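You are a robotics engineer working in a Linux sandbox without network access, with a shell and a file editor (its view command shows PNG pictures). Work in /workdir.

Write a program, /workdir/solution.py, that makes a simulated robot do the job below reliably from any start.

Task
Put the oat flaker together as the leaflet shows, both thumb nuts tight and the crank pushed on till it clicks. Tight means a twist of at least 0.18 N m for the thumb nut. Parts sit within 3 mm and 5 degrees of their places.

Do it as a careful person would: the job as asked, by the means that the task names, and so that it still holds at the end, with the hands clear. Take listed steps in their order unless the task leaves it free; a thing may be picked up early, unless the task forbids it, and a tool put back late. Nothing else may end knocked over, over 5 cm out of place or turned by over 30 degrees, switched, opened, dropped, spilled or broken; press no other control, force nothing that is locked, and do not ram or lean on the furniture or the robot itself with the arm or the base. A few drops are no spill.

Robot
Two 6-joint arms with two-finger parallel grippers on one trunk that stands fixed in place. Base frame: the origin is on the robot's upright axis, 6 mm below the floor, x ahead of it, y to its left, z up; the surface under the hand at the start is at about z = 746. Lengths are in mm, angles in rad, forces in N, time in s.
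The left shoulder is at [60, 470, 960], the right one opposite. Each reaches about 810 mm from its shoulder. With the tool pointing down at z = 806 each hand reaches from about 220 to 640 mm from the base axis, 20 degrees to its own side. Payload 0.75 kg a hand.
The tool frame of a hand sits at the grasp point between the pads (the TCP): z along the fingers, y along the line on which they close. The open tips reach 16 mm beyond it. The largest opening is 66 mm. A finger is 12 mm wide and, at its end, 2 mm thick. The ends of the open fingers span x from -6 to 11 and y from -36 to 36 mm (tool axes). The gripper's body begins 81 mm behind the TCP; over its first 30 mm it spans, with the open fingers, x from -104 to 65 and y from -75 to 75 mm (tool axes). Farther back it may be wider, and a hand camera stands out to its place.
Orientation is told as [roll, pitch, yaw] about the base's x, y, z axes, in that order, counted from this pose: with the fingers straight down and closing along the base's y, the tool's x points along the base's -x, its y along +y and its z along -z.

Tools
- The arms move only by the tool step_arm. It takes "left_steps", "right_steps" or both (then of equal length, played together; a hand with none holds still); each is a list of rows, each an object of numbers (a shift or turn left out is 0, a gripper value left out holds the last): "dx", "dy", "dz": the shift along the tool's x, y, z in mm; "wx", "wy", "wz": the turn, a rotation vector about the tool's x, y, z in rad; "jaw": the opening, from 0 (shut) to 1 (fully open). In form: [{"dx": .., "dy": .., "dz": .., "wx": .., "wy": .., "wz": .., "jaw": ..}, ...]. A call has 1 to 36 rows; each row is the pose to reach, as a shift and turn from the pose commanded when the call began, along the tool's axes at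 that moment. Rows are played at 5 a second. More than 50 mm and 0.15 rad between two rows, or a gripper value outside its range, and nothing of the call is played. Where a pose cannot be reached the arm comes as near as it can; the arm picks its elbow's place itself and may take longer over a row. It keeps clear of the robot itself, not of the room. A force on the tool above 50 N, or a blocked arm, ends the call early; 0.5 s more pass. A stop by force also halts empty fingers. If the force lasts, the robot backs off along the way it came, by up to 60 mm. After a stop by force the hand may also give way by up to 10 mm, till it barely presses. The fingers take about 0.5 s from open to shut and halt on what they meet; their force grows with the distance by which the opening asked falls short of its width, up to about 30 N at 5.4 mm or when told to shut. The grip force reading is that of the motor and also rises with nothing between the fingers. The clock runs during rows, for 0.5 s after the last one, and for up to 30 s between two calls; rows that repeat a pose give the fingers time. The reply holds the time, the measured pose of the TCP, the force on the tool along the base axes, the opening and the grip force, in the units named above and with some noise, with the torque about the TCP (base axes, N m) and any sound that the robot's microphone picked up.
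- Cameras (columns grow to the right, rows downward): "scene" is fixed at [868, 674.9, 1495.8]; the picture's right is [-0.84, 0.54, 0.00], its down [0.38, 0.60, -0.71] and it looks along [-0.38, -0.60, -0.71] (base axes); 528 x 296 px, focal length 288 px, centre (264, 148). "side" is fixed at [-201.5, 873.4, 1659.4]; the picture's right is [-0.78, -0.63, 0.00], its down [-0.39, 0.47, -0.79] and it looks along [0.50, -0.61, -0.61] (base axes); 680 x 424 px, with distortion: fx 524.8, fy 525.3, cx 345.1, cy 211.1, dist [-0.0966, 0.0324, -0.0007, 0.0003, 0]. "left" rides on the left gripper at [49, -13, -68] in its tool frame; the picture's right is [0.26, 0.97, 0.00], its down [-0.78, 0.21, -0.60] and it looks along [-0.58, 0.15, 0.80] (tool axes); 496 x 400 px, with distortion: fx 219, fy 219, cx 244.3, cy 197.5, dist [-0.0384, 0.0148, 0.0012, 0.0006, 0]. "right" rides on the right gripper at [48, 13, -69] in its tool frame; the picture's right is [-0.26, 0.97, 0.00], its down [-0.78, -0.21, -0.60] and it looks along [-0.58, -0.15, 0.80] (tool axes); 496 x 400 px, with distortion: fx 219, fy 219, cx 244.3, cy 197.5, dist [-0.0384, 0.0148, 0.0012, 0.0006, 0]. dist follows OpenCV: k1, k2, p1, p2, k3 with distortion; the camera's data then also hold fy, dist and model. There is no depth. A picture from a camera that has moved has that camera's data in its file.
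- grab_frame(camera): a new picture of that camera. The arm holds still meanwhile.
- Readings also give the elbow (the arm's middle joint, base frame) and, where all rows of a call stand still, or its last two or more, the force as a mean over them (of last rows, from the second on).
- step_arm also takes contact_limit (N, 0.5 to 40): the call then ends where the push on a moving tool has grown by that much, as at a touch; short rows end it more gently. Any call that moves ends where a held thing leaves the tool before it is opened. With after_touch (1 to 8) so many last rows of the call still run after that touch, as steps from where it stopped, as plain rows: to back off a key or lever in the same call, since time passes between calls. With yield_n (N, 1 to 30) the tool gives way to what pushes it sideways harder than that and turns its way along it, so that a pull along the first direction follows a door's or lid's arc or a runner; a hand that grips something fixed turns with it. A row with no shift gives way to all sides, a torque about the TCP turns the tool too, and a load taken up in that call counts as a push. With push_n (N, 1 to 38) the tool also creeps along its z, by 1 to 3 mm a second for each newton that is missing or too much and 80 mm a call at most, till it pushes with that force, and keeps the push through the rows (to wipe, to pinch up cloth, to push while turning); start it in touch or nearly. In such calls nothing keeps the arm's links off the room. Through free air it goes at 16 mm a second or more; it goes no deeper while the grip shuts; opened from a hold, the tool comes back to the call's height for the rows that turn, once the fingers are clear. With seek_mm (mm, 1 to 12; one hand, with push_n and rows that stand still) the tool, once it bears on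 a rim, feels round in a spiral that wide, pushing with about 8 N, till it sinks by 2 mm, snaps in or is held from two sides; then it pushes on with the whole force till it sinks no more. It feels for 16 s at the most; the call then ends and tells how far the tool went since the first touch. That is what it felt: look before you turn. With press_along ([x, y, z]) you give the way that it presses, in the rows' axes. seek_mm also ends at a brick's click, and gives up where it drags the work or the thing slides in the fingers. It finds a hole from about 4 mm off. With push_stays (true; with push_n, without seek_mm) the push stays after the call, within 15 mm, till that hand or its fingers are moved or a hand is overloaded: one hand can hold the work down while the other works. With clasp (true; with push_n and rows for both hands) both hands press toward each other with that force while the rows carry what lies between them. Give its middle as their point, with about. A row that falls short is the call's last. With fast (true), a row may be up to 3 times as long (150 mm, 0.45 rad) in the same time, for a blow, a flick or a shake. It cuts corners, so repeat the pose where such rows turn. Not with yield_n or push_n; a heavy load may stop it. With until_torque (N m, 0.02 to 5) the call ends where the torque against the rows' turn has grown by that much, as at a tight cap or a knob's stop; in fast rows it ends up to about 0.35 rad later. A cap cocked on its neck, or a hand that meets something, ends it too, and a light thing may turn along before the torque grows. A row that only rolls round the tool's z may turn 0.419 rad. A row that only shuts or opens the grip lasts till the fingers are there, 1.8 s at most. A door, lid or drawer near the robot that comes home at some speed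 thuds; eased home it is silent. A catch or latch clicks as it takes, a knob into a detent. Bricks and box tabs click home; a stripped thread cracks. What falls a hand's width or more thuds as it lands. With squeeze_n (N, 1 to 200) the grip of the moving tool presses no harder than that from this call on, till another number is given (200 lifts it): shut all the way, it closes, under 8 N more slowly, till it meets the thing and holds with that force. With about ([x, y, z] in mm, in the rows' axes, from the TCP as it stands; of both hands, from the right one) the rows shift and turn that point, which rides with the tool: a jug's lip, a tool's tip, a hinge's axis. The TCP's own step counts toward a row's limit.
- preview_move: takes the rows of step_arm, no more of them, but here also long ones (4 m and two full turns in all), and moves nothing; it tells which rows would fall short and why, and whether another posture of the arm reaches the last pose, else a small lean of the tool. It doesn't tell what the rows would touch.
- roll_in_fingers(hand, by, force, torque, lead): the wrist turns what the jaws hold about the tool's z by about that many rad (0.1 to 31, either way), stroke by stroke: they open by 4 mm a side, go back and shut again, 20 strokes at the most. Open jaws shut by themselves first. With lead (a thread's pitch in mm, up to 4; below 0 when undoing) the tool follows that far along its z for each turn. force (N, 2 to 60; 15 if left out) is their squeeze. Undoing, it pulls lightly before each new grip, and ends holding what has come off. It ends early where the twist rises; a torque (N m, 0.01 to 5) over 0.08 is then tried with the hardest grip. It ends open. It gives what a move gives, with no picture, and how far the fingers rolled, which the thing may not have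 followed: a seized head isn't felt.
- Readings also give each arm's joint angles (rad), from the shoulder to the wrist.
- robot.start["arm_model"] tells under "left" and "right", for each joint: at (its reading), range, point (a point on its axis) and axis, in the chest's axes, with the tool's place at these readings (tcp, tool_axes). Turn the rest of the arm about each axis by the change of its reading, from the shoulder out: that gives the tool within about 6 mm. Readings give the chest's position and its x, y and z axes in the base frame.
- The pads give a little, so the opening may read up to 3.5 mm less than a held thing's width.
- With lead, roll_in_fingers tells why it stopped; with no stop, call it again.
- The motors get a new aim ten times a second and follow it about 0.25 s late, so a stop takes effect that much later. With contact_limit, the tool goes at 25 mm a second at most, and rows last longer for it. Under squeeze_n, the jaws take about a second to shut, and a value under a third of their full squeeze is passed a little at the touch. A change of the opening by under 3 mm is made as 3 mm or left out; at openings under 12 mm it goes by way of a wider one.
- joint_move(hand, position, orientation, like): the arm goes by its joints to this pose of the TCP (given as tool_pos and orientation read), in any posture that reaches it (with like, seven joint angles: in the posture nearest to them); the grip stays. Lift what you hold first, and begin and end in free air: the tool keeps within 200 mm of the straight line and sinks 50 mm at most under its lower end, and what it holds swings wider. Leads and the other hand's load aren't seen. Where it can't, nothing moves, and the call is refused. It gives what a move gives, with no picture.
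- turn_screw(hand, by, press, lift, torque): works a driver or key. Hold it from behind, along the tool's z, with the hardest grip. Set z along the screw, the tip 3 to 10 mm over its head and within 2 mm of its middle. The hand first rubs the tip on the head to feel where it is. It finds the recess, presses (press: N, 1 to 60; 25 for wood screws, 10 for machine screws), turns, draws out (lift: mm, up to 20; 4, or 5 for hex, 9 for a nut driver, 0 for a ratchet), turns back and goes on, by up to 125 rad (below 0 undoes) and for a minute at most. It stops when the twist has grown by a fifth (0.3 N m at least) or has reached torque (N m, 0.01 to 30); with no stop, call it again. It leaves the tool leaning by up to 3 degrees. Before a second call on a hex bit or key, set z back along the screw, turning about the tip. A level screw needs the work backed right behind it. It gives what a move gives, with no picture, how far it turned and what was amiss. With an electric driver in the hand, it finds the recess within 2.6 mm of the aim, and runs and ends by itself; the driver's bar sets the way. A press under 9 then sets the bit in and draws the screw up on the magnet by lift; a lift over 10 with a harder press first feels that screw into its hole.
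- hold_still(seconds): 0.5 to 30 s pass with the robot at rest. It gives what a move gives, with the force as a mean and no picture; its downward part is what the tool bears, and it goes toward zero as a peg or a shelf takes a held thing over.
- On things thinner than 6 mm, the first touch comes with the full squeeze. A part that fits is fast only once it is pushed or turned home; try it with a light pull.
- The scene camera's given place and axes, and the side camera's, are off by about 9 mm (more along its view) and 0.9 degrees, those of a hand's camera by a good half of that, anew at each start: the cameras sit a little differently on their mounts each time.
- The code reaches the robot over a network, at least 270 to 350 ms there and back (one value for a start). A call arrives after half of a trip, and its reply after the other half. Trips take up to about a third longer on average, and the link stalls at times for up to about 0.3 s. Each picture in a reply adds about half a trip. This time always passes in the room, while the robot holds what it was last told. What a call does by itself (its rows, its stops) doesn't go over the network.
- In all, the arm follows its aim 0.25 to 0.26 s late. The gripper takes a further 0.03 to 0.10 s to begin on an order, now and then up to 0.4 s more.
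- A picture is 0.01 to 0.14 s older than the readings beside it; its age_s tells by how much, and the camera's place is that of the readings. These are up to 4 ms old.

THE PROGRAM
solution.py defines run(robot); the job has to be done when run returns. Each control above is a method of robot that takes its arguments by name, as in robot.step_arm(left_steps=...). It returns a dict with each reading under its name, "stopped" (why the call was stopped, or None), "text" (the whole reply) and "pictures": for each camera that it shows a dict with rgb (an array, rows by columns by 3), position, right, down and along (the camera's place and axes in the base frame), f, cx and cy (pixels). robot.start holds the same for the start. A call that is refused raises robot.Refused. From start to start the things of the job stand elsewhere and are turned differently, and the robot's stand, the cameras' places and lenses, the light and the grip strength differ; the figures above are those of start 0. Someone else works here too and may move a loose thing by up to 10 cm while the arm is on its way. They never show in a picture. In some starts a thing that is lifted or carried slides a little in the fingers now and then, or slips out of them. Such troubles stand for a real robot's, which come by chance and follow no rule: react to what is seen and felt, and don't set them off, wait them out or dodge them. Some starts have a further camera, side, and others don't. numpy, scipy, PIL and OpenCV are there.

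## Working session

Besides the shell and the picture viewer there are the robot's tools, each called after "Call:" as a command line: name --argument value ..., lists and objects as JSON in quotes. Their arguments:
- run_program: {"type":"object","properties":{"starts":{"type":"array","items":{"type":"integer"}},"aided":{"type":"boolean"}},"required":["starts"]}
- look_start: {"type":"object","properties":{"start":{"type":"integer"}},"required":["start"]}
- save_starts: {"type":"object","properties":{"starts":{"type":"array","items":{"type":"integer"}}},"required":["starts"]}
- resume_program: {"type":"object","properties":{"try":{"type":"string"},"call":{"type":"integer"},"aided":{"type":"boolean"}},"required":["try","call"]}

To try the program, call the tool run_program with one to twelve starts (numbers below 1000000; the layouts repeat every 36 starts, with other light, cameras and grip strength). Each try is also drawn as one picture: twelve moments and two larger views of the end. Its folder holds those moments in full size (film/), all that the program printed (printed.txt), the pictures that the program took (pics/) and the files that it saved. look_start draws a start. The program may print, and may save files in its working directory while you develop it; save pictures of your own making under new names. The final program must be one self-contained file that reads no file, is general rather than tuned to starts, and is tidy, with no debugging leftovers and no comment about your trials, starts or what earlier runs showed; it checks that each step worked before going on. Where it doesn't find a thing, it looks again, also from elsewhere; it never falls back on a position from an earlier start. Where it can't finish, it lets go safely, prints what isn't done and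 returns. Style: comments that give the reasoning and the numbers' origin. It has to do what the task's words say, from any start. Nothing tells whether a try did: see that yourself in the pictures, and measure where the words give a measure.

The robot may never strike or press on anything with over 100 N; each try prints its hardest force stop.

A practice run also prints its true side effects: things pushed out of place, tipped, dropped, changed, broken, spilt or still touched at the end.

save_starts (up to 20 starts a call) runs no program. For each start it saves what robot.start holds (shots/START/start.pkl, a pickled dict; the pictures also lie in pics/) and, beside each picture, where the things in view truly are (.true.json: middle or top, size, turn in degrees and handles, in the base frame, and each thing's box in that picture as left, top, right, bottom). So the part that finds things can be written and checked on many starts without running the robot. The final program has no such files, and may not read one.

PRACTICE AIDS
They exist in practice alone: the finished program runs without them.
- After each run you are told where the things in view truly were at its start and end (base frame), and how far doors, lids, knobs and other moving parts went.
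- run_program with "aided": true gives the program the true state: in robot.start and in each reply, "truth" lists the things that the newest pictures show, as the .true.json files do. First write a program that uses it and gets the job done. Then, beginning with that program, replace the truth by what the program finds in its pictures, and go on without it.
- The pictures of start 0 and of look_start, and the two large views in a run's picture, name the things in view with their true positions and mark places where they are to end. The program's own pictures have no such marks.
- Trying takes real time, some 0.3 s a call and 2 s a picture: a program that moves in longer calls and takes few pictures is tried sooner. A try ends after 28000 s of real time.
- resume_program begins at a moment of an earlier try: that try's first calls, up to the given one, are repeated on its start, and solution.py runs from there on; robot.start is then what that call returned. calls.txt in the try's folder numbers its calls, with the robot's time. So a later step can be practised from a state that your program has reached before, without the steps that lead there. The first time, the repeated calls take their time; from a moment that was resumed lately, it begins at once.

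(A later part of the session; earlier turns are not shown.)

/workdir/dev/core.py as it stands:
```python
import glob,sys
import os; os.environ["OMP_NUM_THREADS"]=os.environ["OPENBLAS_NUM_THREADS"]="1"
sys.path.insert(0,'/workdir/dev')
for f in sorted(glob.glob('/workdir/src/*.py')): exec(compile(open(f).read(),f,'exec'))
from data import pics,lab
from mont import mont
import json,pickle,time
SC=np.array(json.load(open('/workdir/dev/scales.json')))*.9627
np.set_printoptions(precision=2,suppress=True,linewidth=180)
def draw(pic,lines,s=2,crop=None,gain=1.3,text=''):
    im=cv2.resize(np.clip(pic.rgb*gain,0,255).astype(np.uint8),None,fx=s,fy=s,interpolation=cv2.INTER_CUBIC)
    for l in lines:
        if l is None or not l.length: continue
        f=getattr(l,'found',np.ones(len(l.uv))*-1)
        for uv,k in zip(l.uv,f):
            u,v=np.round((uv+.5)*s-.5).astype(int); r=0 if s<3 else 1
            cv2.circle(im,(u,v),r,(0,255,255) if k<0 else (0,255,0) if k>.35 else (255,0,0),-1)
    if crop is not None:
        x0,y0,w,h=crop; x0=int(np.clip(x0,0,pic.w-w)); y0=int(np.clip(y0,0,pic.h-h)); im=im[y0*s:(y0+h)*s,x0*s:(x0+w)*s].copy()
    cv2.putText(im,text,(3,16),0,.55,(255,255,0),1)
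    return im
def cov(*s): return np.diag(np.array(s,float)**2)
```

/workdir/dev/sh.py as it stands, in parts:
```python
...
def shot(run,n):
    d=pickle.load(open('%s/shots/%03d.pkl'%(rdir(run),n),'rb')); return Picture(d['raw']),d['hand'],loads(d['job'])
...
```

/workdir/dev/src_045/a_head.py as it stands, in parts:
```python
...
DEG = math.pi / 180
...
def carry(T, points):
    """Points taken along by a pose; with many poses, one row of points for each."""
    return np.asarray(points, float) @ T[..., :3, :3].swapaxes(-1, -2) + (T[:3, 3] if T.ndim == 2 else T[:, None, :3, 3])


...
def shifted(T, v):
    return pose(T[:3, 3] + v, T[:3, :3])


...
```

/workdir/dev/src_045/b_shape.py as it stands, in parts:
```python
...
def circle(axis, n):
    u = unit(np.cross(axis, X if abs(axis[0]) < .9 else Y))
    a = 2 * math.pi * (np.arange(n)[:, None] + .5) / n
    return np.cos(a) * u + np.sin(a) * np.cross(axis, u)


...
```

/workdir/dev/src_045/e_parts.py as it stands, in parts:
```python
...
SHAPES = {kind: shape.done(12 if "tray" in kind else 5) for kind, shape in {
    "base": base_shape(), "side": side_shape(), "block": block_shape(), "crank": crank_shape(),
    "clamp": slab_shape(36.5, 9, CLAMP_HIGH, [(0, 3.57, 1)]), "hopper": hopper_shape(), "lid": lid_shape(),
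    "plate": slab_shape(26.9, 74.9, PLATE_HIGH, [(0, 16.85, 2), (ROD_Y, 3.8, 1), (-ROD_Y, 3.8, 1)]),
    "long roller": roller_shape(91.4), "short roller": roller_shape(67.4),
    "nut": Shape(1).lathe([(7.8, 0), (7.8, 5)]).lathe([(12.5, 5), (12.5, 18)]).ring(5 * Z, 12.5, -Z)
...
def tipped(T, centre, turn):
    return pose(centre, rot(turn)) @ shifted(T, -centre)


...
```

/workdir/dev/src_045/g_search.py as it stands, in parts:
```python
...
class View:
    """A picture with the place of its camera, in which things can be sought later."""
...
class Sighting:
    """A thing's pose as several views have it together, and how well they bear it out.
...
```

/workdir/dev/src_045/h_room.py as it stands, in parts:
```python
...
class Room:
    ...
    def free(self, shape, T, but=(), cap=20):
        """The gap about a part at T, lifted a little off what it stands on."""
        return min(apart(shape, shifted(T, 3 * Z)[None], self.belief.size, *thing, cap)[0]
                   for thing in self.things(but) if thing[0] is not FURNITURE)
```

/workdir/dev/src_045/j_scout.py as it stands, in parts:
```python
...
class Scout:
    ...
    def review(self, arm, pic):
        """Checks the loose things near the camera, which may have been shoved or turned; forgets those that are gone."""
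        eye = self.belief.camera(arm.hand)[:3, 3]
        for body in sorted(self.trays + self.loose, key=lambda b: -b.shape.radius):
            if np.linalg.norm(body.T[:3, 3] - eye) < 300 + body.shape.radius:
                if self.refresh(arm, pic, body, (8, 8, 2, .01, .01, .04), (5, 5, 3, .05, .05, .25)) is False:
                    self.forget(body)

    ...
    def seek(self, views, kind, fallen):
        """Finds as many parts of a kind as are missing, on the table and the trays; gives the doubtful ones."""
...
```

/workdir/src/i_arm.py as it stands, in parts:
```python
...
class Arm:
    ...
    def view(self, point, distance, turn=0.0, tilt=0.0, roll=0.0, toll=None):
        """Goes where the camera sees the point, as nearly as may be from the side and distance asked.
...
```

```bash
cd /workdir; cat src/g_search.py; cat dev/sh.py | head -40; ls dev/*.py | tr '\n' ' '
```

```text
# ---------------------------------------------------------------- finding things anywhere

# A part's colour, the least share of its outline's inside that shows it, and the share of its
# edges that a picture usually shows (the polished rollers mirror what they lie on).
LOOKS = {"base": ("warm", .6, .7), "side": ("warm", .6, .62), "plate": ("warm", .6, .85), "block": ("pale", .5, .6),
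         "clamp": ("dark", .4, .75), "nut": ("warm", .5, .75), "cup": ("blue", .05, .57), "brush": ("warm", .2, .6),
         "lid": ("warm", .6, .6), "hopper": ("grey", .4, .66), "long roller": ("grey", .6, .45),
         "short roller": ("grey", .6, .45), "crank": ("warm", .3, .62), "left tray": ("green", .3, .75),
         "right tray": ("green", .3, .75)}


def colours(pic):
    """How well each pixel fits each colour, from 0 to 1; the table's grey sets the white balance."""
    logs = np.log(cv2.GaussianBlur(pic.rgb.astype(np.float32), (0, 0), 1) + 8)
    red, blue, light = logs[..., 0] - logs[..., 1], logs[..., 2] - logs[..., 1], logs.mean(2)
    table = (np.abs(red) < .15) & (np.abs(blue) < .25) & (light > np.percentile(light, 55))
    if table.sum() > 500:
        red, blue = red - np.median(red[table]), blue - np.median(blue[table])
        light = light - np.median(light[table])

    def over(value, limit, width=.1):
        return np.clip((value - limit) / width + .5, 0, 1).astype(np.float32)

    found = {"warm": over(red - blue, .36, .15) * over(red, .0), "blue": over(blue - red, .3, .15) * over(blue, .05),
             "green": over(-red - blue, .2, .1) * over(-red, .09) * over(-blue, .0)}
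    grey = np.clip(1 - sum(found.values()), 0, 1)
    return dict(found, grey=grey, pale=grey * over(light, -.8, .4), dark=grey * over(-light, .6, .4))


class View:
    """A picture with the place of its camera, in which things can be sought later."""

    def __init__(self, belief, hand, pic):
        self.belief, self.pic, self.colour = belief, pic, colours(pic)
        self.camera = belief.camera(hand)
        self.back, self.leads = inv(self.camera), {}
        self.robot = belief.covers(hand, [body for body in belief.bodies if not body.hand])

    def covers(self, but=()):
        return self.robot + [(b.shape, self.back @ b.T, self.belief.size, 1.0) for b in self.belief.bodies
                             if not b.hand and b not in but and "tray" not in b.kind]

    def shows(self, points, covers):
        """Which of these points, in the camera's frame, are in the picture with nothing in front."""
        free = self.pic.inside(self.pic.project(points)) & (points[:, 2] > 20)
        for shape, T, size, margin in covers:
            back = inv(T)
            free[free] = ~shape.hides(back[:3, 3] / size, carry(back, points[free]) / size, margin - 1)
        return free

    def lookup(self, layer, points, *first):
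        uv = np.rint(self.pic.project(points)).astype(int)
        inside = self.pic.inside(uv, 1) & (points[..., 2] > 20)
        return layer[(*first, uv[..., 1] * inside, uv[..., 0] * inside)] * inside

    def unexplained(self, but=()):
        """1 where neither the robot nor a known thing is in the picture."""
        grid = np.mgrid[4:self.pic.h - 4:4, 4:self.pic.w - 4:4]
        free = self.shows(self.pic.rays(np.c_[grid[1].ravel(), grid[0].ravel()]) * 900, self.covers(but))
        return cv2.resize(free.reshape(grid[0].shape).astype(np.float32), (self.pic.w, self.pic.h))

    def guesses(self, kind, rest, spots, yaws, free):
        """Rough poses with their scores: `rest` turned by one of the yaws and set on one of the spots."""
        shape, size, (colour, least, _) = SHAPES[kind], self.belief.size, LOOKS[kind]
        paint, found = self.colour[colour] * free, []
        # a first sieve: about the spot there is the colour, table or tray, and edges of all directions
        middles = carry(self.back, spots + carry(rest, shape.middle * size))
        width = 1 + int(2 * shape.radius * self.pic.f[0] / max(self.camera[2, 3] - spots[0, 2], 100))
        edges = np.array([cv2.dilate(layer * free, np.ones((width, width))) for layer in self.pic.nearness(4)[::2]])
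        ground = cv2.blur(self.colour["pale"] + self.colour["green"], (width + 20, width + 20))
        likely = cv2.blur(paint, (width, width)) * (edges.min(0) > .15) * (ground > .2)
        spots = spots[self.lookup(likely, middles) > least / 12]
        # which edges show changes little within a tile
        tiles = np.unique(spots[:, :2] // max(100, shape.radius), axis=0, return_inverse=True)[1].ravel()
        for tile, yaw in itertools.product(np.unique(tiles), yaws):
            here = spots[tiles == tile]
            T = self.back @ level(here.mean(0), yaw) @ rest
            shifts = ((here - here.mean(0)) @ self.back[:3, :3].T)[:, None].astype(np.float32)
            inside = self.lookup(paint, shifts + carry(T, shape.filling[:24] * size).astype(np.float32)).mean(1)
            here, shifts, inside = (a[inside > .6 * least] for a in (here, shifts, inside))
            if len(here):
                eye = inv(T)[:3, 3] / size
                p, run, weight, _ = shape.seen_from(eye)
                total = np.cumsum(weight * np.linalg.norm(np.cross(run, unit(p - eye)), axis=1))
                pick = np.searchsorted(total, (np.arange(48) + .5) / 48 * total[-1])
                pick = pick[~shape.hides(eye, p[pick])]
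                q = shifts + carry(T, p[pick] * size).astype(np.float32)
                tangent = self.pic.project(q + (run[pick] @ T[:3, :3].T).astype(np.float32)) - self.pic.project(q)
                bins = np.rint(np.arctan2(tangent[..., 0], -tangent[..., 1]) / math.pi * Picture.BINS).astype(int)
                edges = self.lookup(self.pic.nearness(6 if shape.radius > 100 else 4), q, bins % Picture.BINS)
                # a long thing's ends count as much as its flanks, which any straight edge would match
                t = unit(tangent[len(here) // 2])
                edges = edges @ (t @ np.linalg.inv(t.T @ t + np.eye(2)) * t).sum(1) / 2
                score = edges + .4 * np.minimum(inside / min(1, 1.7 * least), 1)
                found += [(score[i], level(here[i], yaw) @ rest) for i in np.argsort(-score)[:4] if score[i] > .4]
        return found

    def match(self, shape, T, P, but=(), tries=2):
        """Matches a shape that is near T, P being the covariance of that pose."""
        R, prior = both(self.back[:3, :3]), np.eye(7) * self.belief.doubt("size")[0] ** 2
        prior[:6, :6] = R @ P @ R.T
        return Match(self.pic, shape, self.back @ T, self.belief.size, prior, self.covers(but), tries)

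    def paint(self, kind, match, but=()):
        """The share of a match's inside that has the part's colour, of what nothing hides."""
        points = carry(match.T, SHAPES[kind].filling * match.size)
        points = points[self.shows(points, self.covers(but))]
        return self.lookup(self.colour[LOOKS[kind][0]], points).mean() if len(points) else 0.0

    def streaks(self, T, y):
        """How clearly something runs along a roller's axis at y: only the long shaft reaches beyond 70 mm."""
        middle = carry(self.back @ T, np.array([[0, y - 4, 0], [0, y, 0], [0, y + 4, 0]]) * self.belief.size)
        if not self.shows(middle, self.covers()).all():
            return []
        uv = self.pic.project(middle)
        normal = np.tile(unit(uv[2] - uv[0])[::-1] * [1, -1], (3, 1))
        return self.pic.peaks(uv, normal, np.zeros(3), SHAFT * self.pic.f[0] / middle[1, 2])[1][:, :2].mean(1)


def distinct(shape, scored, most):
    """The best poses that differ in more than a symmetry of the shape."""
    kept, clouds = [], []
    for _, T in sorted(scored, key=lambda s: -s[0]):
        cloud = carry(T, shape.filling)
        if all(np.linalg.norm(cloud[:30, None] - other, axis=2).min(1).mean() > 2.5 + shape.radius / 12
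               for other in clouds):
            kept.append(T)
            clouds.append(cloud)
            if len(kept) == most:
                break
    return kept


class Sighting:
    """A thing's pose as several views have it together, and how well they bear it out.

    A look-alike in one picture, such as a nut for the brush seen from above, fails in the others.
    """

    CAMERA = np.diag(np.array([1.2, 1.2, 1.2, .004, .004, .004]) ** 2)  # what the arm's play leaves open

    def __init__(self, kind, T, spread, views, but=()):
        self.kind, shape, P, tally = kind, SHAPES[kind], np.diag(np.square(spread)), [np.zeros(3)]
        self.proof = 0.0  # px of edge found, beyond what a look-alike would give
        for view in views:
            match = view.match(shape, T, P + self.CAMERA, but)
            self.proof += (match.share - .38) * match.length
            if match.seen > .2:
                # a view counts by how much of the thing it shows
                tally.append(min(match.seen, 1) ** 2 * np.array([1, match.all_round, view.paint(kind, match, but)]))
                if match.share > .6 * LOOKS[kind][2]:
                    R = both(view.camera[:3, :3])
                    info = R @ match.info[:6, :6] @ R.T
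                    info = np.linalg.solve(np.eye(6) + info @ self.CAMERA, info)
                    P = np.linalg.solve(np.eye(6) + P @ info, P)
                    T = nudge(T, P @ info @ gap(view.camera @ match.T, T))
        self.T, self.weight = T, np.sum(tally, 0)[0]
        self.share, self.paint = np.sum(tally, 0)[1:] / max(self.weight, 1e-6)
        # little seen is little proof
        self.merit = (self.share / LOOKS[kind][2] - .17 / max(self.weight, .1)) * (self.paint > LOOKS[kind][1])
        if "roller" in kind:
            ends = [np.mean([b for view in views for b in view.streaks(T, y)] or [np.nan]) for y in (-81, 81)]
            if ends[1] > .5 or (ends[0] < .5 if kind == "long roller" else ends[0] > .5):
                self.merit = 0


def spots_about(centre, half, step):
    grid = np.mgrid[-half[0]:half[0] + 1:step, -half[1]:half[1] + 1:step].reshape(2, -1).T
    return carry(centre, np.c_[grid, np.zeros(len(grid))])


"""sh.py RUN n,n,.. [scale cols crop]: pictures with the belief (as it was when taken, or of the end with END=1) drawn in"""
import sys,os
sys.path.insert(0,'/workdir/dev')
import core; from core import *
import io
NS=vars(core)
class U(pickle.Unpickler):
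    def persistent_load(s,p): return NS[p[1]] if p[0]=='c' else SHAPES[p[1]] if p[0]=='s' else None
def loads(b):
    j=U(io.BytesIO(b)).load(); j.room.__dict__.setdefault('behind',0.); j.room.__dict__.setdefault('barred',[]); return j
def rdir(run): return run if '/' in run else '/workdir/runs/'+run
def shot(run,n):
    d=pickle.load(open('%s/shots/%03d.pkl'%(rdir(run),n),'rb')); return Picture(d['raw']),d['hand'],loads(d['job'])
def endjob(run,i=-1): return loads(pickle.load(open(sorted(glob.glob(rdir(run)+'/cp/*.pkl'))[i],'rb'))['job'])
def lines(B,hand,pic):
    back=inv(B.camera(hand)); return [Outline(pic,b.shape,back@B.where(b),B.size,B.covers(hand,[b])) for b in B.bodies]
def flip(im,text):
    im=np.ascontiguousarray(im[::-1,::-1]); cv2.putText(im,text,(3,16),0,.55,(255,255,0),1); return im
if __name__=='__main__':
    run=sys.argv[1]; s=float(sys.argv[3]) if len(sys.argv)>3 else 1; cols=int(sys.argv[4]) if len(sys.argv)>4 else 3
    crop=tuple(map(int,sys.argv[5].split(','))) if len(sys.argv)>5 else None; ims=[]
    for n in map(int,sys.argv[2].split(',')):
        pic,hand,job=shot(run,n)
        im=draw(pic,[] if os.environ.get('RAW') else lines(job.belief,hand,pic),int(math.ceil(s)),crop)
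        if s!=math.ceil(s): im=cv2.resize(im,None,fx=s/math.ceil(s),fy=s/math.ceil(s),interpolation=cv2.INTER_AREA)
        ims.append(flip(im,'%d %s'%(n,hand)))
    mont(ims,'/workdir/dev/m.png',cols)
dev/bases.py dev/bundle.py dev/cmp.py dev/core.py dev/data.py dev/dry.py dev/e1.py dev/e2.py dev/e28.py dev/e29.py dev/e3.py dev/e4.py dev/e5.py dev/ed.py dev/ent.py dev/ex1.py dev/ex2.py dev/ex3.py dev/ex4.py dev/ex5.py dev/fake.py dev/fitparts.py dev/geo.py dev/hooks.py dev/lib0.py dev/lib1.py dev/models0.py dev/models1.py dev/mont.py dev/moved.py dev/nut.py dev/nuttot.py dev/nutyaw.py dev/old_g_search.py dev/old_j_scout.py dev/one.py dev/sh.py dev/synth.py dev/t1.py dev/t10.py dev/t11.py dev/t12.py dev/t13.py dev/t14.py dev/t15.py dev/t16.py dev/t17.py dev/t18.py dev/t19.py dev/t2.py dev/t20.py dev/t21.py dev/t22.py dev/t23.py dev/t24.py dev/t25.py dev/t26.py dev/t27.py dev/t3.py dev/t30.py dev/t31.py dev/t32.py dev/t33.py dev/t34.py dev/t35.py dev/t36.py dev/t37.py dev/t38.py dev/t39.py dev/t4.py dev/t40.py dev/t41.py dev/t42.py dev/t43.py dev/t44.py dev/t45.py dev/t46.py dev/t47.py dev/t48.py dev/t49.py dev/t5.py dev/t50.py dev/t6.py dev/t7.py dev/t8.py dev/t9.py dev/truth.py dev/v.py dev/x1.py dev/x2.py dev/x3.py dev/x4.py dev/x5.py dev/x6.py dev/x7.py dev/x8.py dev/x9.py 
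```

```bash
cd /workdir; sed -n '/^class Match/,$p' src/c_picture.py; cat dev/dry.py
```

```text
class Match:
    """The pose and size of a shape that best explain a picture's edges, given a prior with covariance P.

    `share` is the part of the expected edge length that was found; `all_round` is the like, but
    low unless edges of all directions were.  `seen` is the part that nothing hides.  `info` and
    `pull` are the picture's own say (inverse covariance and gradient) at the pose found.
    """

    NOISE = 1.6  # px, as if each pixel of edge were that far off: neighbours err together, by about 0.3 px

    def __init__(self, pic, shape, T, size, P, covers=(), tries=4):
        self.share = self.all_round = self.length = self.seen = self.surprise = 0.0
        self.merit, self.T, self.size = -np.inf, T, size
        line = Outline(pic, shape, T, size, covers)
        if line.length < 25:
            return
        values, vectors = np.linalg.eigh(P)
        root = vectors * np.sqrt(np.maximum(values, 1e-14))
        starts = [np.zeros(7)]
        if np.sqrt(((line.J @ root) ** 2).sum(1).mean()) > 1.5:
            starts += list(line.guesses(root, np.random.default_rng(0), tries))
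        for z in starts:
            if np.abs(line.J @ root @ z).max() > 8:
                own = Outline(pic, shape, nudge(T, root @ z), size + root[6] @ z, covers)
            else:
                own = line
            if own.length >= 25:
                z, merit = self.settle(own, T, size, root, z, ((4, 2.0), (3, 1.2), (2, .8)))[:2]
                merit = merit * min(1, own.length / line.length) * min(line.length, 400) / 6 - z @ z / 2
                if merit > self.merit:
                    self.merit, best = merit, z
        if self.merit > -np.inf:
            line = Outline(pic, shape, nudge(T, root @ best), size + root[6] @ best, covers, most=500)
            if line.length >= 25:
                z, self.share, self.info, self.pull = self.settle(line, T, size, root, best, ((2, .9), (2, .7)))
                self.T, self.size, self.surprise = nudge(T, root @ z), size + root[6] @ z, math.sqrt(z @ z)
                self.line, self.length, self.seen = line, line.length, line.length / max(line.whole, 1)
                found, expected = (np.linalg.det(line.normal.T * w * line.weight @ line.normal) for w in (line.found, 1))
                self.all_round = math.sqrt(max(found, 0) / (expected + 1e-9))

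    def settle(self, line, T, size, root, z, rounds):
        """Weighted least squares, in which each sample leans toward the edges near it."""
        for reach, sigma in rounds:
            line.place(nudge(T, root @ z), size + root[6] @ z)
            offset, clear = line.pic.peaks(line.uv, line.normal, line.dark, reach)
            A, start = line.J @ root, z
            for _ in range(4):
                miss = offset - (A @ (z - start))[:, None]
                like = clear * np.exp(-.5 * (miss / sigma) ** 2)
                w = like / (like.sum(1, keepdims=True) + .15) * (line.weight / self.NOISE ** 2)[:, None]
                wsum, wmiss = w.sum(1), (w * miss).sum(1)
                step = np.linalg.solve(A.T * wsum @ A + np.eye(7), A.T @ wmiss - z)
                z = z + step
        line.found = like.max(1)
        line.miss = (w * offset).sum(1) / (wsum + 1e-9)
        line.trust = wsum
        return z, line.found @ line.weight / line.length, line.J.T * wsum @ line.J, line.J.T @ (wmiss - wsum * (A @ step))
"""dry.py RUN...: kinematic dry run of solution.py's work() from a prepared belief; pictures are stubbed"""
import sys,os,pickle,glob,time
os.environ["OMP_NUM_THREADS"]=os.environ["OPENBLAS_NUM_THREADS"]="1"
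os.makedirs('/tmp/dry%d'%os.getpid(),exist_ok=True); os.chdir('/tmp/dry%d'%os.getpid())
exec(compile(open('/workdir/solution.py').read(),'/workdir/solution.py','exec'))
class Fake:
    class Refused(Exception): pass
    def __init__(s): s.start={}; s.t=0; s.stop=0
    def bind(s,job):
        s.job=job; s.cmd={h:job.arms[h].aim.copy() for h in HANDS}; s.q={h:job.belief.q[h].copy() for h in HANDS}; s.w=dict(job.belief.jaws)
    def rep(s,stopped=None):
        r=dict(stopped=stopped,text='',time_s=s.t)
        for h in HANDS:
            sg=-1 if h=='left' else 1
            r[h+'_joint angles']=np.insert(s.q[h]*[sg,1,1,sg,1,sg],2,0); T=tool_at(h,s.q[h]); r[h+'_tool_pos']=T[:3,3]; r[h+'_orientation']=Rotation.from_matrix(T[:3,:3]@FINGERS_DOWN).as_euler('xyz'); r[h+'_gripper_width']=s.w[h]; r[h+'_ft_force']=[0,0,0]; r[h+'_moment']=[0,0,0]
        return r
    def go(s,h,T):
        c=joints_for(h,T); assert np.isfinite(c).all(),'unreachable'; s.cmd[h]=c; tau=s.job.belief.torques(h,c); d=Arm.DRAG+Arm.DRAG_PER_TORQUE*abs(tau)
        s.q[h]=np.clip(s.q[h],c+Arm.SAG*tau-d,c+Arm.SAG*tau+d); s.t+=.2
    def joint_move(s,hand,position,orientation,like): s.go(hand,pose(position,Rotation.from_euler('xyz',orientation).as_matrix()@FINGERS_DOWN)); return s.rep()
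    def hold_still(s,seconds): return s.rep()
    def step_arm(s,**k):
        for h in HANDS:
            if h+'_steps' in k:
                T=tool_at(h,s.cmd[h]); assert len(k[h+'_steps'])<=36
                for r in k[h+'_steps']:
                    s.go(h,T@pose([r['dx'],r['dy'],r['dz']],rot([r['wx'],r['wy'],r['wz']]))); s.w[h]=max(r['jaw']*66,s.stop if r['jaw']==0 and not (_S.get('kind')=='crank' and any(st.kind=='crank' and st.body for st in s.job.steps) and not s.job.arms[h].load) else 0)
        s.t+=.9; r=s.rep(); r['text']='heard: snap'*('left_steps' in k and 'right_steps' in k); return r
Arm.look=lambda s:None; Scout.glance=lambda s,a:None; Scout.review=lambda s,a,p:None; Scout.refresh=lambda s,*a:True; Scout.find_again=lambda s:None
View=lambda *a:None; Scout.reconsider=lambda *a:False
_check=lambda n:LOG('CP',n)
fake=Fake(); _wrap(Fitter,'take',before=lambda s,l: setattr(fake,'stop',l.width-.45))
exec(open('/workdir/dev/synth.py').read())
_wrap(Fitter,'take',before=lambda s,l: _S['legs'].append((round(l.cost,1),l.body.kind)))
for run_ in sys.argv[1:]:
    _S['legs']=[]; LOG('=====',run_)
    _S['robot']=_Spy(fake); _S['n']=0; fake.t=0; f='/workdir/dev/prep_%s.pkl'%run_; t=time.time()
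    job=_S['job']=synth(int(run_)%36,None,int(run_)//36) if run_.isdigit() else _loads(open(f,'rb').read()) if os.path.exists(f) else _loads(pickle.load(open(sorted(glob.glob('/workdir/runs/%s/cp/*.pkl'%run_))[0],'rb'))['job'])
    for a in job.arms.values(): a.robot=_S['robot']
    job.fitter=Fitter(job.scout); job.steps=[]; _upgrade(job)
    job.scout.lost_at=None; job.room.unseen=0; job.fitter=Fitter(job.scout); fake.bind(job); have={k:len(job.scout.of_kind(k)) for k in KIT}; job.steps=[]
    for st in leaflet():
        if have[st.kind]: have[st.kind]-=1; job.steps.append(st)
    try: job.work(); res='ok'
    except Trouble as e: res=repr(e)
    print(run_,res,'calls',_S['n'],'sim %.0f cpu %.0f'%(fake.t,time.time()-t),'legs',len(_S['legs']),[(float(c),k) for c,k in _S['legs'] if c>7],'NOT DONE '*any(not s.done for s in job.steps),*[s.name for s in job.steps if not s.done][:1],os.getcwd()*any(not s.done for s in job.steps),flush=True)
```

```bash
cd /workdir; grep "sighting crank" runs/046_start62/log.txt | awk '$1>730' | sort -k5,5nr | head -8; cat > dev/t51.py <<'EOF'
from sh import *
import time
np.set_printoptions(precision=2,suppress=True,linewidth=200)
run='046_start62'
ns=[170,171,172,173,174,175]
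views=[]
for n in ns:
    pic,hand,job=shot(run,n)
    job.scout.review(job.arms[hand],pic)
    views.append(View(job.belief,hand,pic))
sc=job.scout; kind='crank'; shape=SHAPES[kind]
for k in (1,2,3,5):
    vs=views[:k+1]; view=vs[-1]
    t=time.time(); h=sc.seek(vs,kind,True); print('view',ns[k],'leads',len(view.leads[kind,True]),'hunches',[round(x.merit,2) for x in h],'%.1fs'%(time.time()-t))
    order=vs[::-1]
    for T in view.leads[kind,True]:
        mid=carry(T,shape.middle)
        s0=Sighting(kind,T,(4,4,3,.1,.1,.15),order)
        t=time.time(); out=[]
        for a in np.arange(0,360,60)*DEG:
            U=shifted(tipped(T,mid,.4*np.array([math.cos(a),math.sin(a),0])),5*Z)
            s=Sighting(kind,U,(5,5,4,.2,.2,.2),order); out.append(s)
        b=max(out,key=lambda s:s.merit); b2=Sighting(kind,b.T,(3,3,3,.1,.1,.1),order)
        print('  ',mid,'flat %.2f'%s0.merit,[round(float(s.merit),2) for s in out],'again %.2f'%b2.merit,b2.T[2,:3],b2.T[:3,3],'%.1fs'%(time.time()-t))
EOF
cd dev; python t51.py
```

```text
1149 2918.5   sighting crank 0.69 w1.8 p0.50 [ 420. -356.  752.]
1163 2952.1   sighting crank 0.65 w2.0 p0.68 [ 699. -243.  743.]
1067 2709.9   sighting crank 0.62 w2.6 p0.39 [ 420. -358.  751.]
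1069 2716.0   sighting crank 0.62 w2.6 p0.39 [ 420. -358.  751.]
1243 3141.6   sighting crank 0.62 w2.6 p0.38 [ 421. -358.  751.]
1249 3156.1   sighting crank 0.62 w2.6 p0.38 [ 421. -358.  751.]
 913 2330.4   sighting crank 0.60 w2.7 p0.38 [ 421. -358.  751.]
 923 2353.6   sighting crank 0.60 w2.6 p0.37 [ 421. -358.  751.]
view 171 leads 1 hunches [] 1.5s
   [ 457.5  -320.92  746.79] flat 0.39 [0.53, 0.64, 0.62, 0.41, 0.49, 0.47] again 0.64 [ 0.84  0.49 -0.25] [ 420.39 -355.59  755.22] 0.3s
view 172 leads 1 hunches [np.float64(0.46), np.float64(0.43)] 0.7s
   [ 455.48 -318.72  746.79] flat 0.46 [0.58, 0.63, 0.54, 0.42, 0.46, 0.44] again 0.61 [ 0.84  0.48 -0.25] [ 420.2  -355.59  755.6 ] 0.4s
view 173 leads 1 hunches [np.float64(0.41), np.float64(0.51), np.float64(0.44)] 0.9s
   [ 757.47 -154.95  741.82] flat 0.41 [0.41, 0.42, 0.25, 0.2, 0.23, 0.37] again 0.40 [ 0.92 -0.25 -0.3 ] [ 795.53 -178.34  727.94] 0.3s
view 175 leads 0 hunches [np.float64(0.41), np.float64(0.59), np.float64(0.44)] 0.8s
```

```bash
cd /workdir; awk '$1>=735 && $1<=800' runs/046_start62/log.txt | grep -E "PIC|move" | cut -c1-70 | paste - - | awk '{print $1,$4,$7,$8,$9,$10,$(NF-2),$(NF-1),$NF}' | head -24; grep "sighting crank" runs/046_start62/log.txt | awk '$1<100' | head
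```

```text
735 169 1906.6 move right v42 err [-0.2 0.5
737 170 1910.3 move right v42 [1.3 1.1 0.
739 171 1915.8 move right v42 err [-0.1 -0.5
741 172 1919.9 move right v42 [ 1.5 -0.5
743 173 1923.6 move right v42 err [-0.8 0.6
745 174 1927.9 move right v42 err [-0.6 1.2
747 175 1930.9 move right v42 [ 0.3 -0.8
749 176 1934.5 move right v42 err [-1. 1.5
751 177 1939.5 move right v42 [ 0.5 -2.2
753 178 1942.5 move right v42 [ 0.2 -1.3
755 179 1949.0 move right v42 err [-0.4 0.2
757 180 1954.5 move right v42 err [-0.4 -0.7
759 181 1957.1 move right v42 [0.8 0.3 1.
761 182 1963.6 move right v42 [1. 0.8 0.
763 183 1969.2 move right v42 [ 0.5 -0.6
765 184 1973.2 move right v42 err [-0.1 -0.2
767 185 1977.4 move right v42 [0.4 1. 0.
769 186 1983.4 move right v42 [ 0.1 -0.
771 187 1987.2 move right v42 err [-0.9 0.1
773 188 1990.4 move right v42 err [-0.7 -0.5
775 189 1994.6 move right v42 [ 0.6 -0.6
777 190 1998.3 move right v42 [ 0.5 0.1
779 191 2002.2 move right v42 [0.4 0.3 0.
781 192 2005.6 move right v42 err [-1. 0.1
  22   40.6   sighting crank 0.94 w2.0 p0.61 [ 337. -441.  748.]
  22   40.6   sighting crank 0.53 w2.3 p0.50 [ 475. -534.  750.]
  22   40.6   sighting crank 0.91 w2.0 p0.62 [ 337. -442.  747.]
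```

```bash
cd /workdir; RAW=1 python dev/sh.py 046_start62 173,174,175,176,177,178,179,180 0.7 4
```

```text
(no output)
```

View /workdir/dev/m.png

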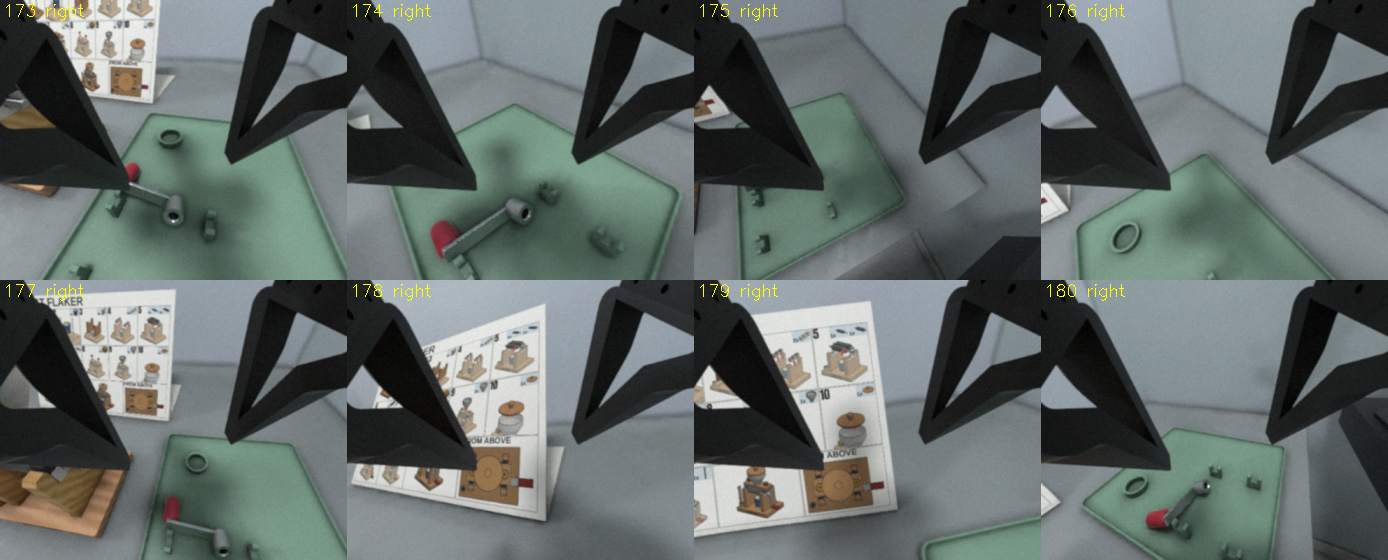

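```bash
cd /workdir; cat > dev/t51.py <<'EOF'
from sh import *
import time
np.set_printoptions(precision=2,suppress=True,linewidth=200)
run='046_start62'
V={}
for n in [170,171,172,173,174,177,178,179]:
    pic,hand,job=shot(run,n)
    job.scout.review(job.arms[hand],pic)
    V[n]=View(job.belief,hand,pic)
sc=job.scout; kind='crank'; shape=SHAPES[kind]
def aslant(hunch,views):
    best=hunch
    for lean in (.4,.2):
        mid=carry(best.T,shape.middle)
        tries=[tipped(best.T,mid,lean*d) for d in circle(Z,6)]+[best.T]
        out=[Sighting(kind,T,(5,5,6,lean/2,lean/2,.15),views) for T in tries]
        best=max(out,key=lambda s:s.merit); print('   ',[round(float(s.merit),2) for s in out],best.T[2,:3],best.T[:3,3])
    return best
for far,close in (([170,171,172],[173,174]),([170,171,172,177],[178,179])):
    vs=[V[n] for n in far]; cl=[V[n] for n in close]
    hs=sc.seek(vs,kind,True)
    for h in hs:
        print(close,'hunch %.2f'%h.merit,h.T[:3,3]); t=time.time(); b=aslant(h,cl); print('   free',job.room.free(shape,b.T,sc.trays),'%.1fs'%(time.time()-t))
EOF
cd dev; python t51.py
```

```text
[173, 174] hunch 0.44 [ 412.15 -349.69  746.98]
    [0.76, 0.0, 0.46, 0.32, 0.71, 0.79, 0.73] [ 0.83  0.48 -0.28] [ 421.   -355.97  753.96]
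    [0.79, 0.78, 0.74, 0.69, 0.72, 0.73, 0.71] [ 0.83  0.48 -0.27] [ 420.84 -356.19  755.13]
   free 20.0 0.6s
[173, 174] hunch 0.44 [ 425.49 -357.36  746.98]
    [0.77, 0.53, 0.36, 0.5, 0.68, 0.71, 0.73] [ 0.83  0.48 -0.27] [ 421.07 -356.19  755.07]
    [0.79, 0.78, 0.72, 0.71, 0.72, 0.72, 0.72] [ 0.83  0.48 -0.27] [ 420.64 -356.21  755.67]
   free 20.0 0.5s
[178, 179] hunch 0.46 [ 418.39 -350.17  746.89]
    [-0.0, -0.0, -0.0, -0.0, -0.0, -0.0, -0.0] [0.95 0.25 0.21] [ 420.56 -348.92  765.67]
    [-0.0, -0.0, -0.0, -0.0, -0.0, -0.0, -0.0] [0.86 0.39 0.32] [ 424.02 -346.92  774.3 ]
   free 20.0 0.0s
[178, 179] hunch 0.46 [ 713.43 -215.35  742.01]
    [0.44, 0.36, 0.41, 0.35, 0.43, 0.45, 0.34] [-0.99 -0.15 -0.02] [ 707.45 -217.1   742.57]
    [0.45, 0.38, 0.4, 0.33, 0.38, 0.4, 0.4] [-0.99 -0.13  0.  ] [ 704.26 -217.08  747.29]
   free 20.0 0.6s
[178, 179] hunch 0.50 [ 417.27 -349.07  747.64]
    [-0.0, -0.0, -0.0, -0.0, -0.0, -0.0, -0.0] [0.93 0.28 0.23] [ 420.1  -347.44  766.32]
    [-0.0, -0.0, -0.0, -0.0, -0.0, -0.0, -0.0] [0.84 0.42 0.34] [ 423.86 -345.27  774.81]
   free 20.0 0.0s
[178, 179] hunch 0.51 [ 419.66 -350.59  746.12]
    [-0.0, -0.0, -0.0, -0.0, -0.0, -0.0, -0.0] [0.96 0.12 0.24] [ 420.8  -349.93  764.99]
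    [-0.0, -0.0, -0.0, -0.0, -0.0, -0.0, -0.0] [0.9  0.27 0.35] [ 423.77 -348.22  773.86]
   free 20.0 0.0s
```

```bash
cd /workdir; grep -h "TAKE" runs/04[56]_start*/log.txt runs/038_start*/log.txt | grep -v "spot None" | awk '{print $4}' | sort | uniq -c; for r in runs/04[56]_start*; do echo -n "$r "; grep "TAKE crank" $r/log.txt | head -1 | cut -c20- | tr '\n' ' '; grep -m2 -E "BODY (base|right tray)" $r/log.txt | sed -E 's/.*\[ *([-0-9.]+) +([-0-9.]+).*yaw ([-0-9]+).*/\1 \2 \3/' | tr '\n' '|'; echo; done; sed -n '/^def circle/,/^def /p' src/*.py | head; cat dev/synth.py
```

```text
     41 block
     42 clamp
     23 crank
      8 cup
     10 nut
      3 plate
     44 side
runs/045_start36 ank right cost 1.9 tilt 25 w 20.4 spot None 570.5 11.5 6|577.7 -333.4 -1|
runs/045_start38 ank right cost 9.2 tilt 0 w 20.5 spot [ 252. -245.  750.] 436.3 -133.6 -9|360.1 -471.3 -11|
runs/045_start39 ank right cost 5.1 tilt 0 w 20.3 spot [ 501. -337.  745.] 497.3 -110.6 0|477.2 -429.6 -5|
runs/045_start44 ank right cost 2.0 tilt 32 w 20.4 spot None 534. 27.5 10|548.6 -296.9 10|
runs/045_start46 ank right cost 1.2 tilt 32 w 20.0 spot None 483.9 6.2 13|507.6 -224.6 17|
runs/045_start50 ank right cost 8.0 tilt 8 w 19.9 spot [ 443. -407.  745.] 398.7 -123.8 -2|374.7 -427.1 -0|
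runs/045_start52 ank right cost 1.1 tilt 32 w 19.9 spot None 517. -71.1 -1|497. -346.9 -0|
runs/045_start54 ank right cost 2.1 tilt 25 w 21.4 spot None 490.2 -18.4 -1|446.9 -342.7 2|
runs/045_start56 ank right cost 1.9 tilt 32 w 21.1 spot None 483.6 64.8 13|511.2 -254.2 10|
runs/045_start58 ank right cost 7.7 tilt 16 w 21.2 spot [373. -83. 746.] 452.4 -179. -14|348.5 -479.5 -15|
runs/045_start59 ank right cost 3.5 tilt 25 w 20.3 spot None 472.8 -60.5 4|470.4 -382.1 2|
runs/045_start60 ank right cost 8.1 tilt 7 w 21.3 spot [ 269. -280.  742.] 447.2 -154.5 -4|385.2 -486.4 -5|
runs/046_start61 ank right cost 2.5 tilt 25 w 21.0 spot None 553.8 -103.5 1|516.2 -350.7 4|
runs/046_start62 ank right cost 3.6 tilt 8 w 21.4 spot [ 415. -356.  747.] 501. -82.9 -3|465. -387.5 -3|
runs/046_start63 ank right cost 3.8 tilt 12 w 21.2 spot [ 478. -421.  752.] 455. -132.3 -8|380. -430.1 -4|
runs/046_start64 ank right cost 4.6 tilt 1 w 21.0 spot [ 487. -253.  755.] 483.7 0.5 2|462.1 -325.7 8|
runs/046_start65 ank right cost 7.5 tilt 1 w 21.3 spot [ 319. -355.  748.] 431.9 -106.7 -7|354.5 -415.5 -7|
runs/046_start66 ank right cost 1.7 tilt 25 w 20.5 spot None 530.2 14. 8|531.1 -264.7 7|
runs/046_start67 ank right cost 8.1 tilt 1 w 21.2 spot [ 388. -108.  747.] 481.4 -147.3 -10|385.1 -423.6 -7|
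runs/046_start68 ank right cost 6.9 tilt 7 w 20.7 spot [ 312. -385.  762.] 429.5 -184.7 -10|346.3 -484. -14|
runs/046_start69 ank right cost 4.5 tilt 0 w 19.9 spot [282. -61. 753.] 448.1 4.5 14|499.1 -313.8 20|
runs/046_start70 ank right cost 1.9 tilt 25 w 20.3 spot None 490.8 12.4 5|504.4 -302.5 7|
runs/046_start71 ank right cost 2.1 tilt 25 w 21.0 spot None 483.2 -42.6 0|435.7 -328.9 -1|
runs/046_start73 ank right cost 3.1 tilt 25 w 20.9 spot None 521.6 26.7 9|540.8 -335.7 6|
def circle(axis, n):
    u = unit(np.cross(axis, X if abs(axis[0]) < .9 else Y))
    a = 2 * math.pi * (np.arange(n)[:, None] + .5) / n
    return np.cos(a) * u + np.sin(a) * np.cross(axis, u)


def oblong(a, b):
# exec'd: synth(n, robot) -> a prepared Job from the true layout
def synth(n,robot=None,seed=0):
    import json,glob
    rng=np.random.default_rng(1000*seed+n); th={}
    for f in glob.glob('/workdir/shots/%d/pics/*.true.json'%n):
        for t in json.load(open(f))['things']: th[t['name'],tuple(t['centre'])]=t
    job=Job.__new__(Job); B=job.belief=Belief(); job.room=Room(B); job.arms={}; job.arms.update({h:Arm(robot,B,job.room,h,job.arms) for h in HANDS}); S=job.scout=Scout(B,job.room,job.arms)
    job.fitter,job.steps,job.doubts=Fitter(S),leaflet(),[]
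    k=B.x[B.slots['size']]=json.load(open('/workdir/dev/scales.json'))[n]*.9627
    for h,a in job.arms.items(): B.q[h]=joints_for(h,PARKED[h]); a.aim=B.q[h].copy(); a.sure=True; B.x[B.slots['zero',h]]=rng.normal(size=6)*[.015,.012,.012,.03,.03,.03]
    w=open('/workdir/dev/bases.txt').read().split('\n')[n].split(); table=float(w[-1]); sp=(1,1,1,.01,.01,.01)
    names={'flaker side':'side','bearing block':'block','bearing clamp':'clamp','flake cup':'cup','top plate':'plate','flaker brush':'brush','hopper lid':'lid','thumb nut':'nut'}
    for t in th.values():
        if t['name']=='flaker brush': table=t['foot_top_z'][0]-TRAY_FLOOR*k
    S.base=B.add(Body('base',level((float(w[2]),float(w[3]),table+BASE_HIGH*k),float(w[6])*DEG)),sp); job.room.frame=S.base.T; job.room.unseen=0
    for t in th.values():
        kind=names.get(t['name'],t['name']); yaw=(t['yaw']+(180 if 'roller' in kind else 0 if kind=='crank' else 90))*DEG
        T=level((*t['centre'][:2],t['foot_top_z'][0]),yaw)@rests(kind,k)[0][0]
        if 'roller' in kind: T[2,3]=t['centre'][2]
        B.add(Body(kind,T),sp)
        if kind=='brush': B.add(Body('left tray',level((*t['centre'][:2],table),yaw)@pose(np.array([27,-22,0])*k)),sp)
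        if kind=='short roller': ry=yaw
    h=S.of_kind('hopper')[0].T; B.add(Body('right tray',level((*h[:2,3],table),ry)@pose(np.array([-95,-72,0])*k)),sp)
    return job
```

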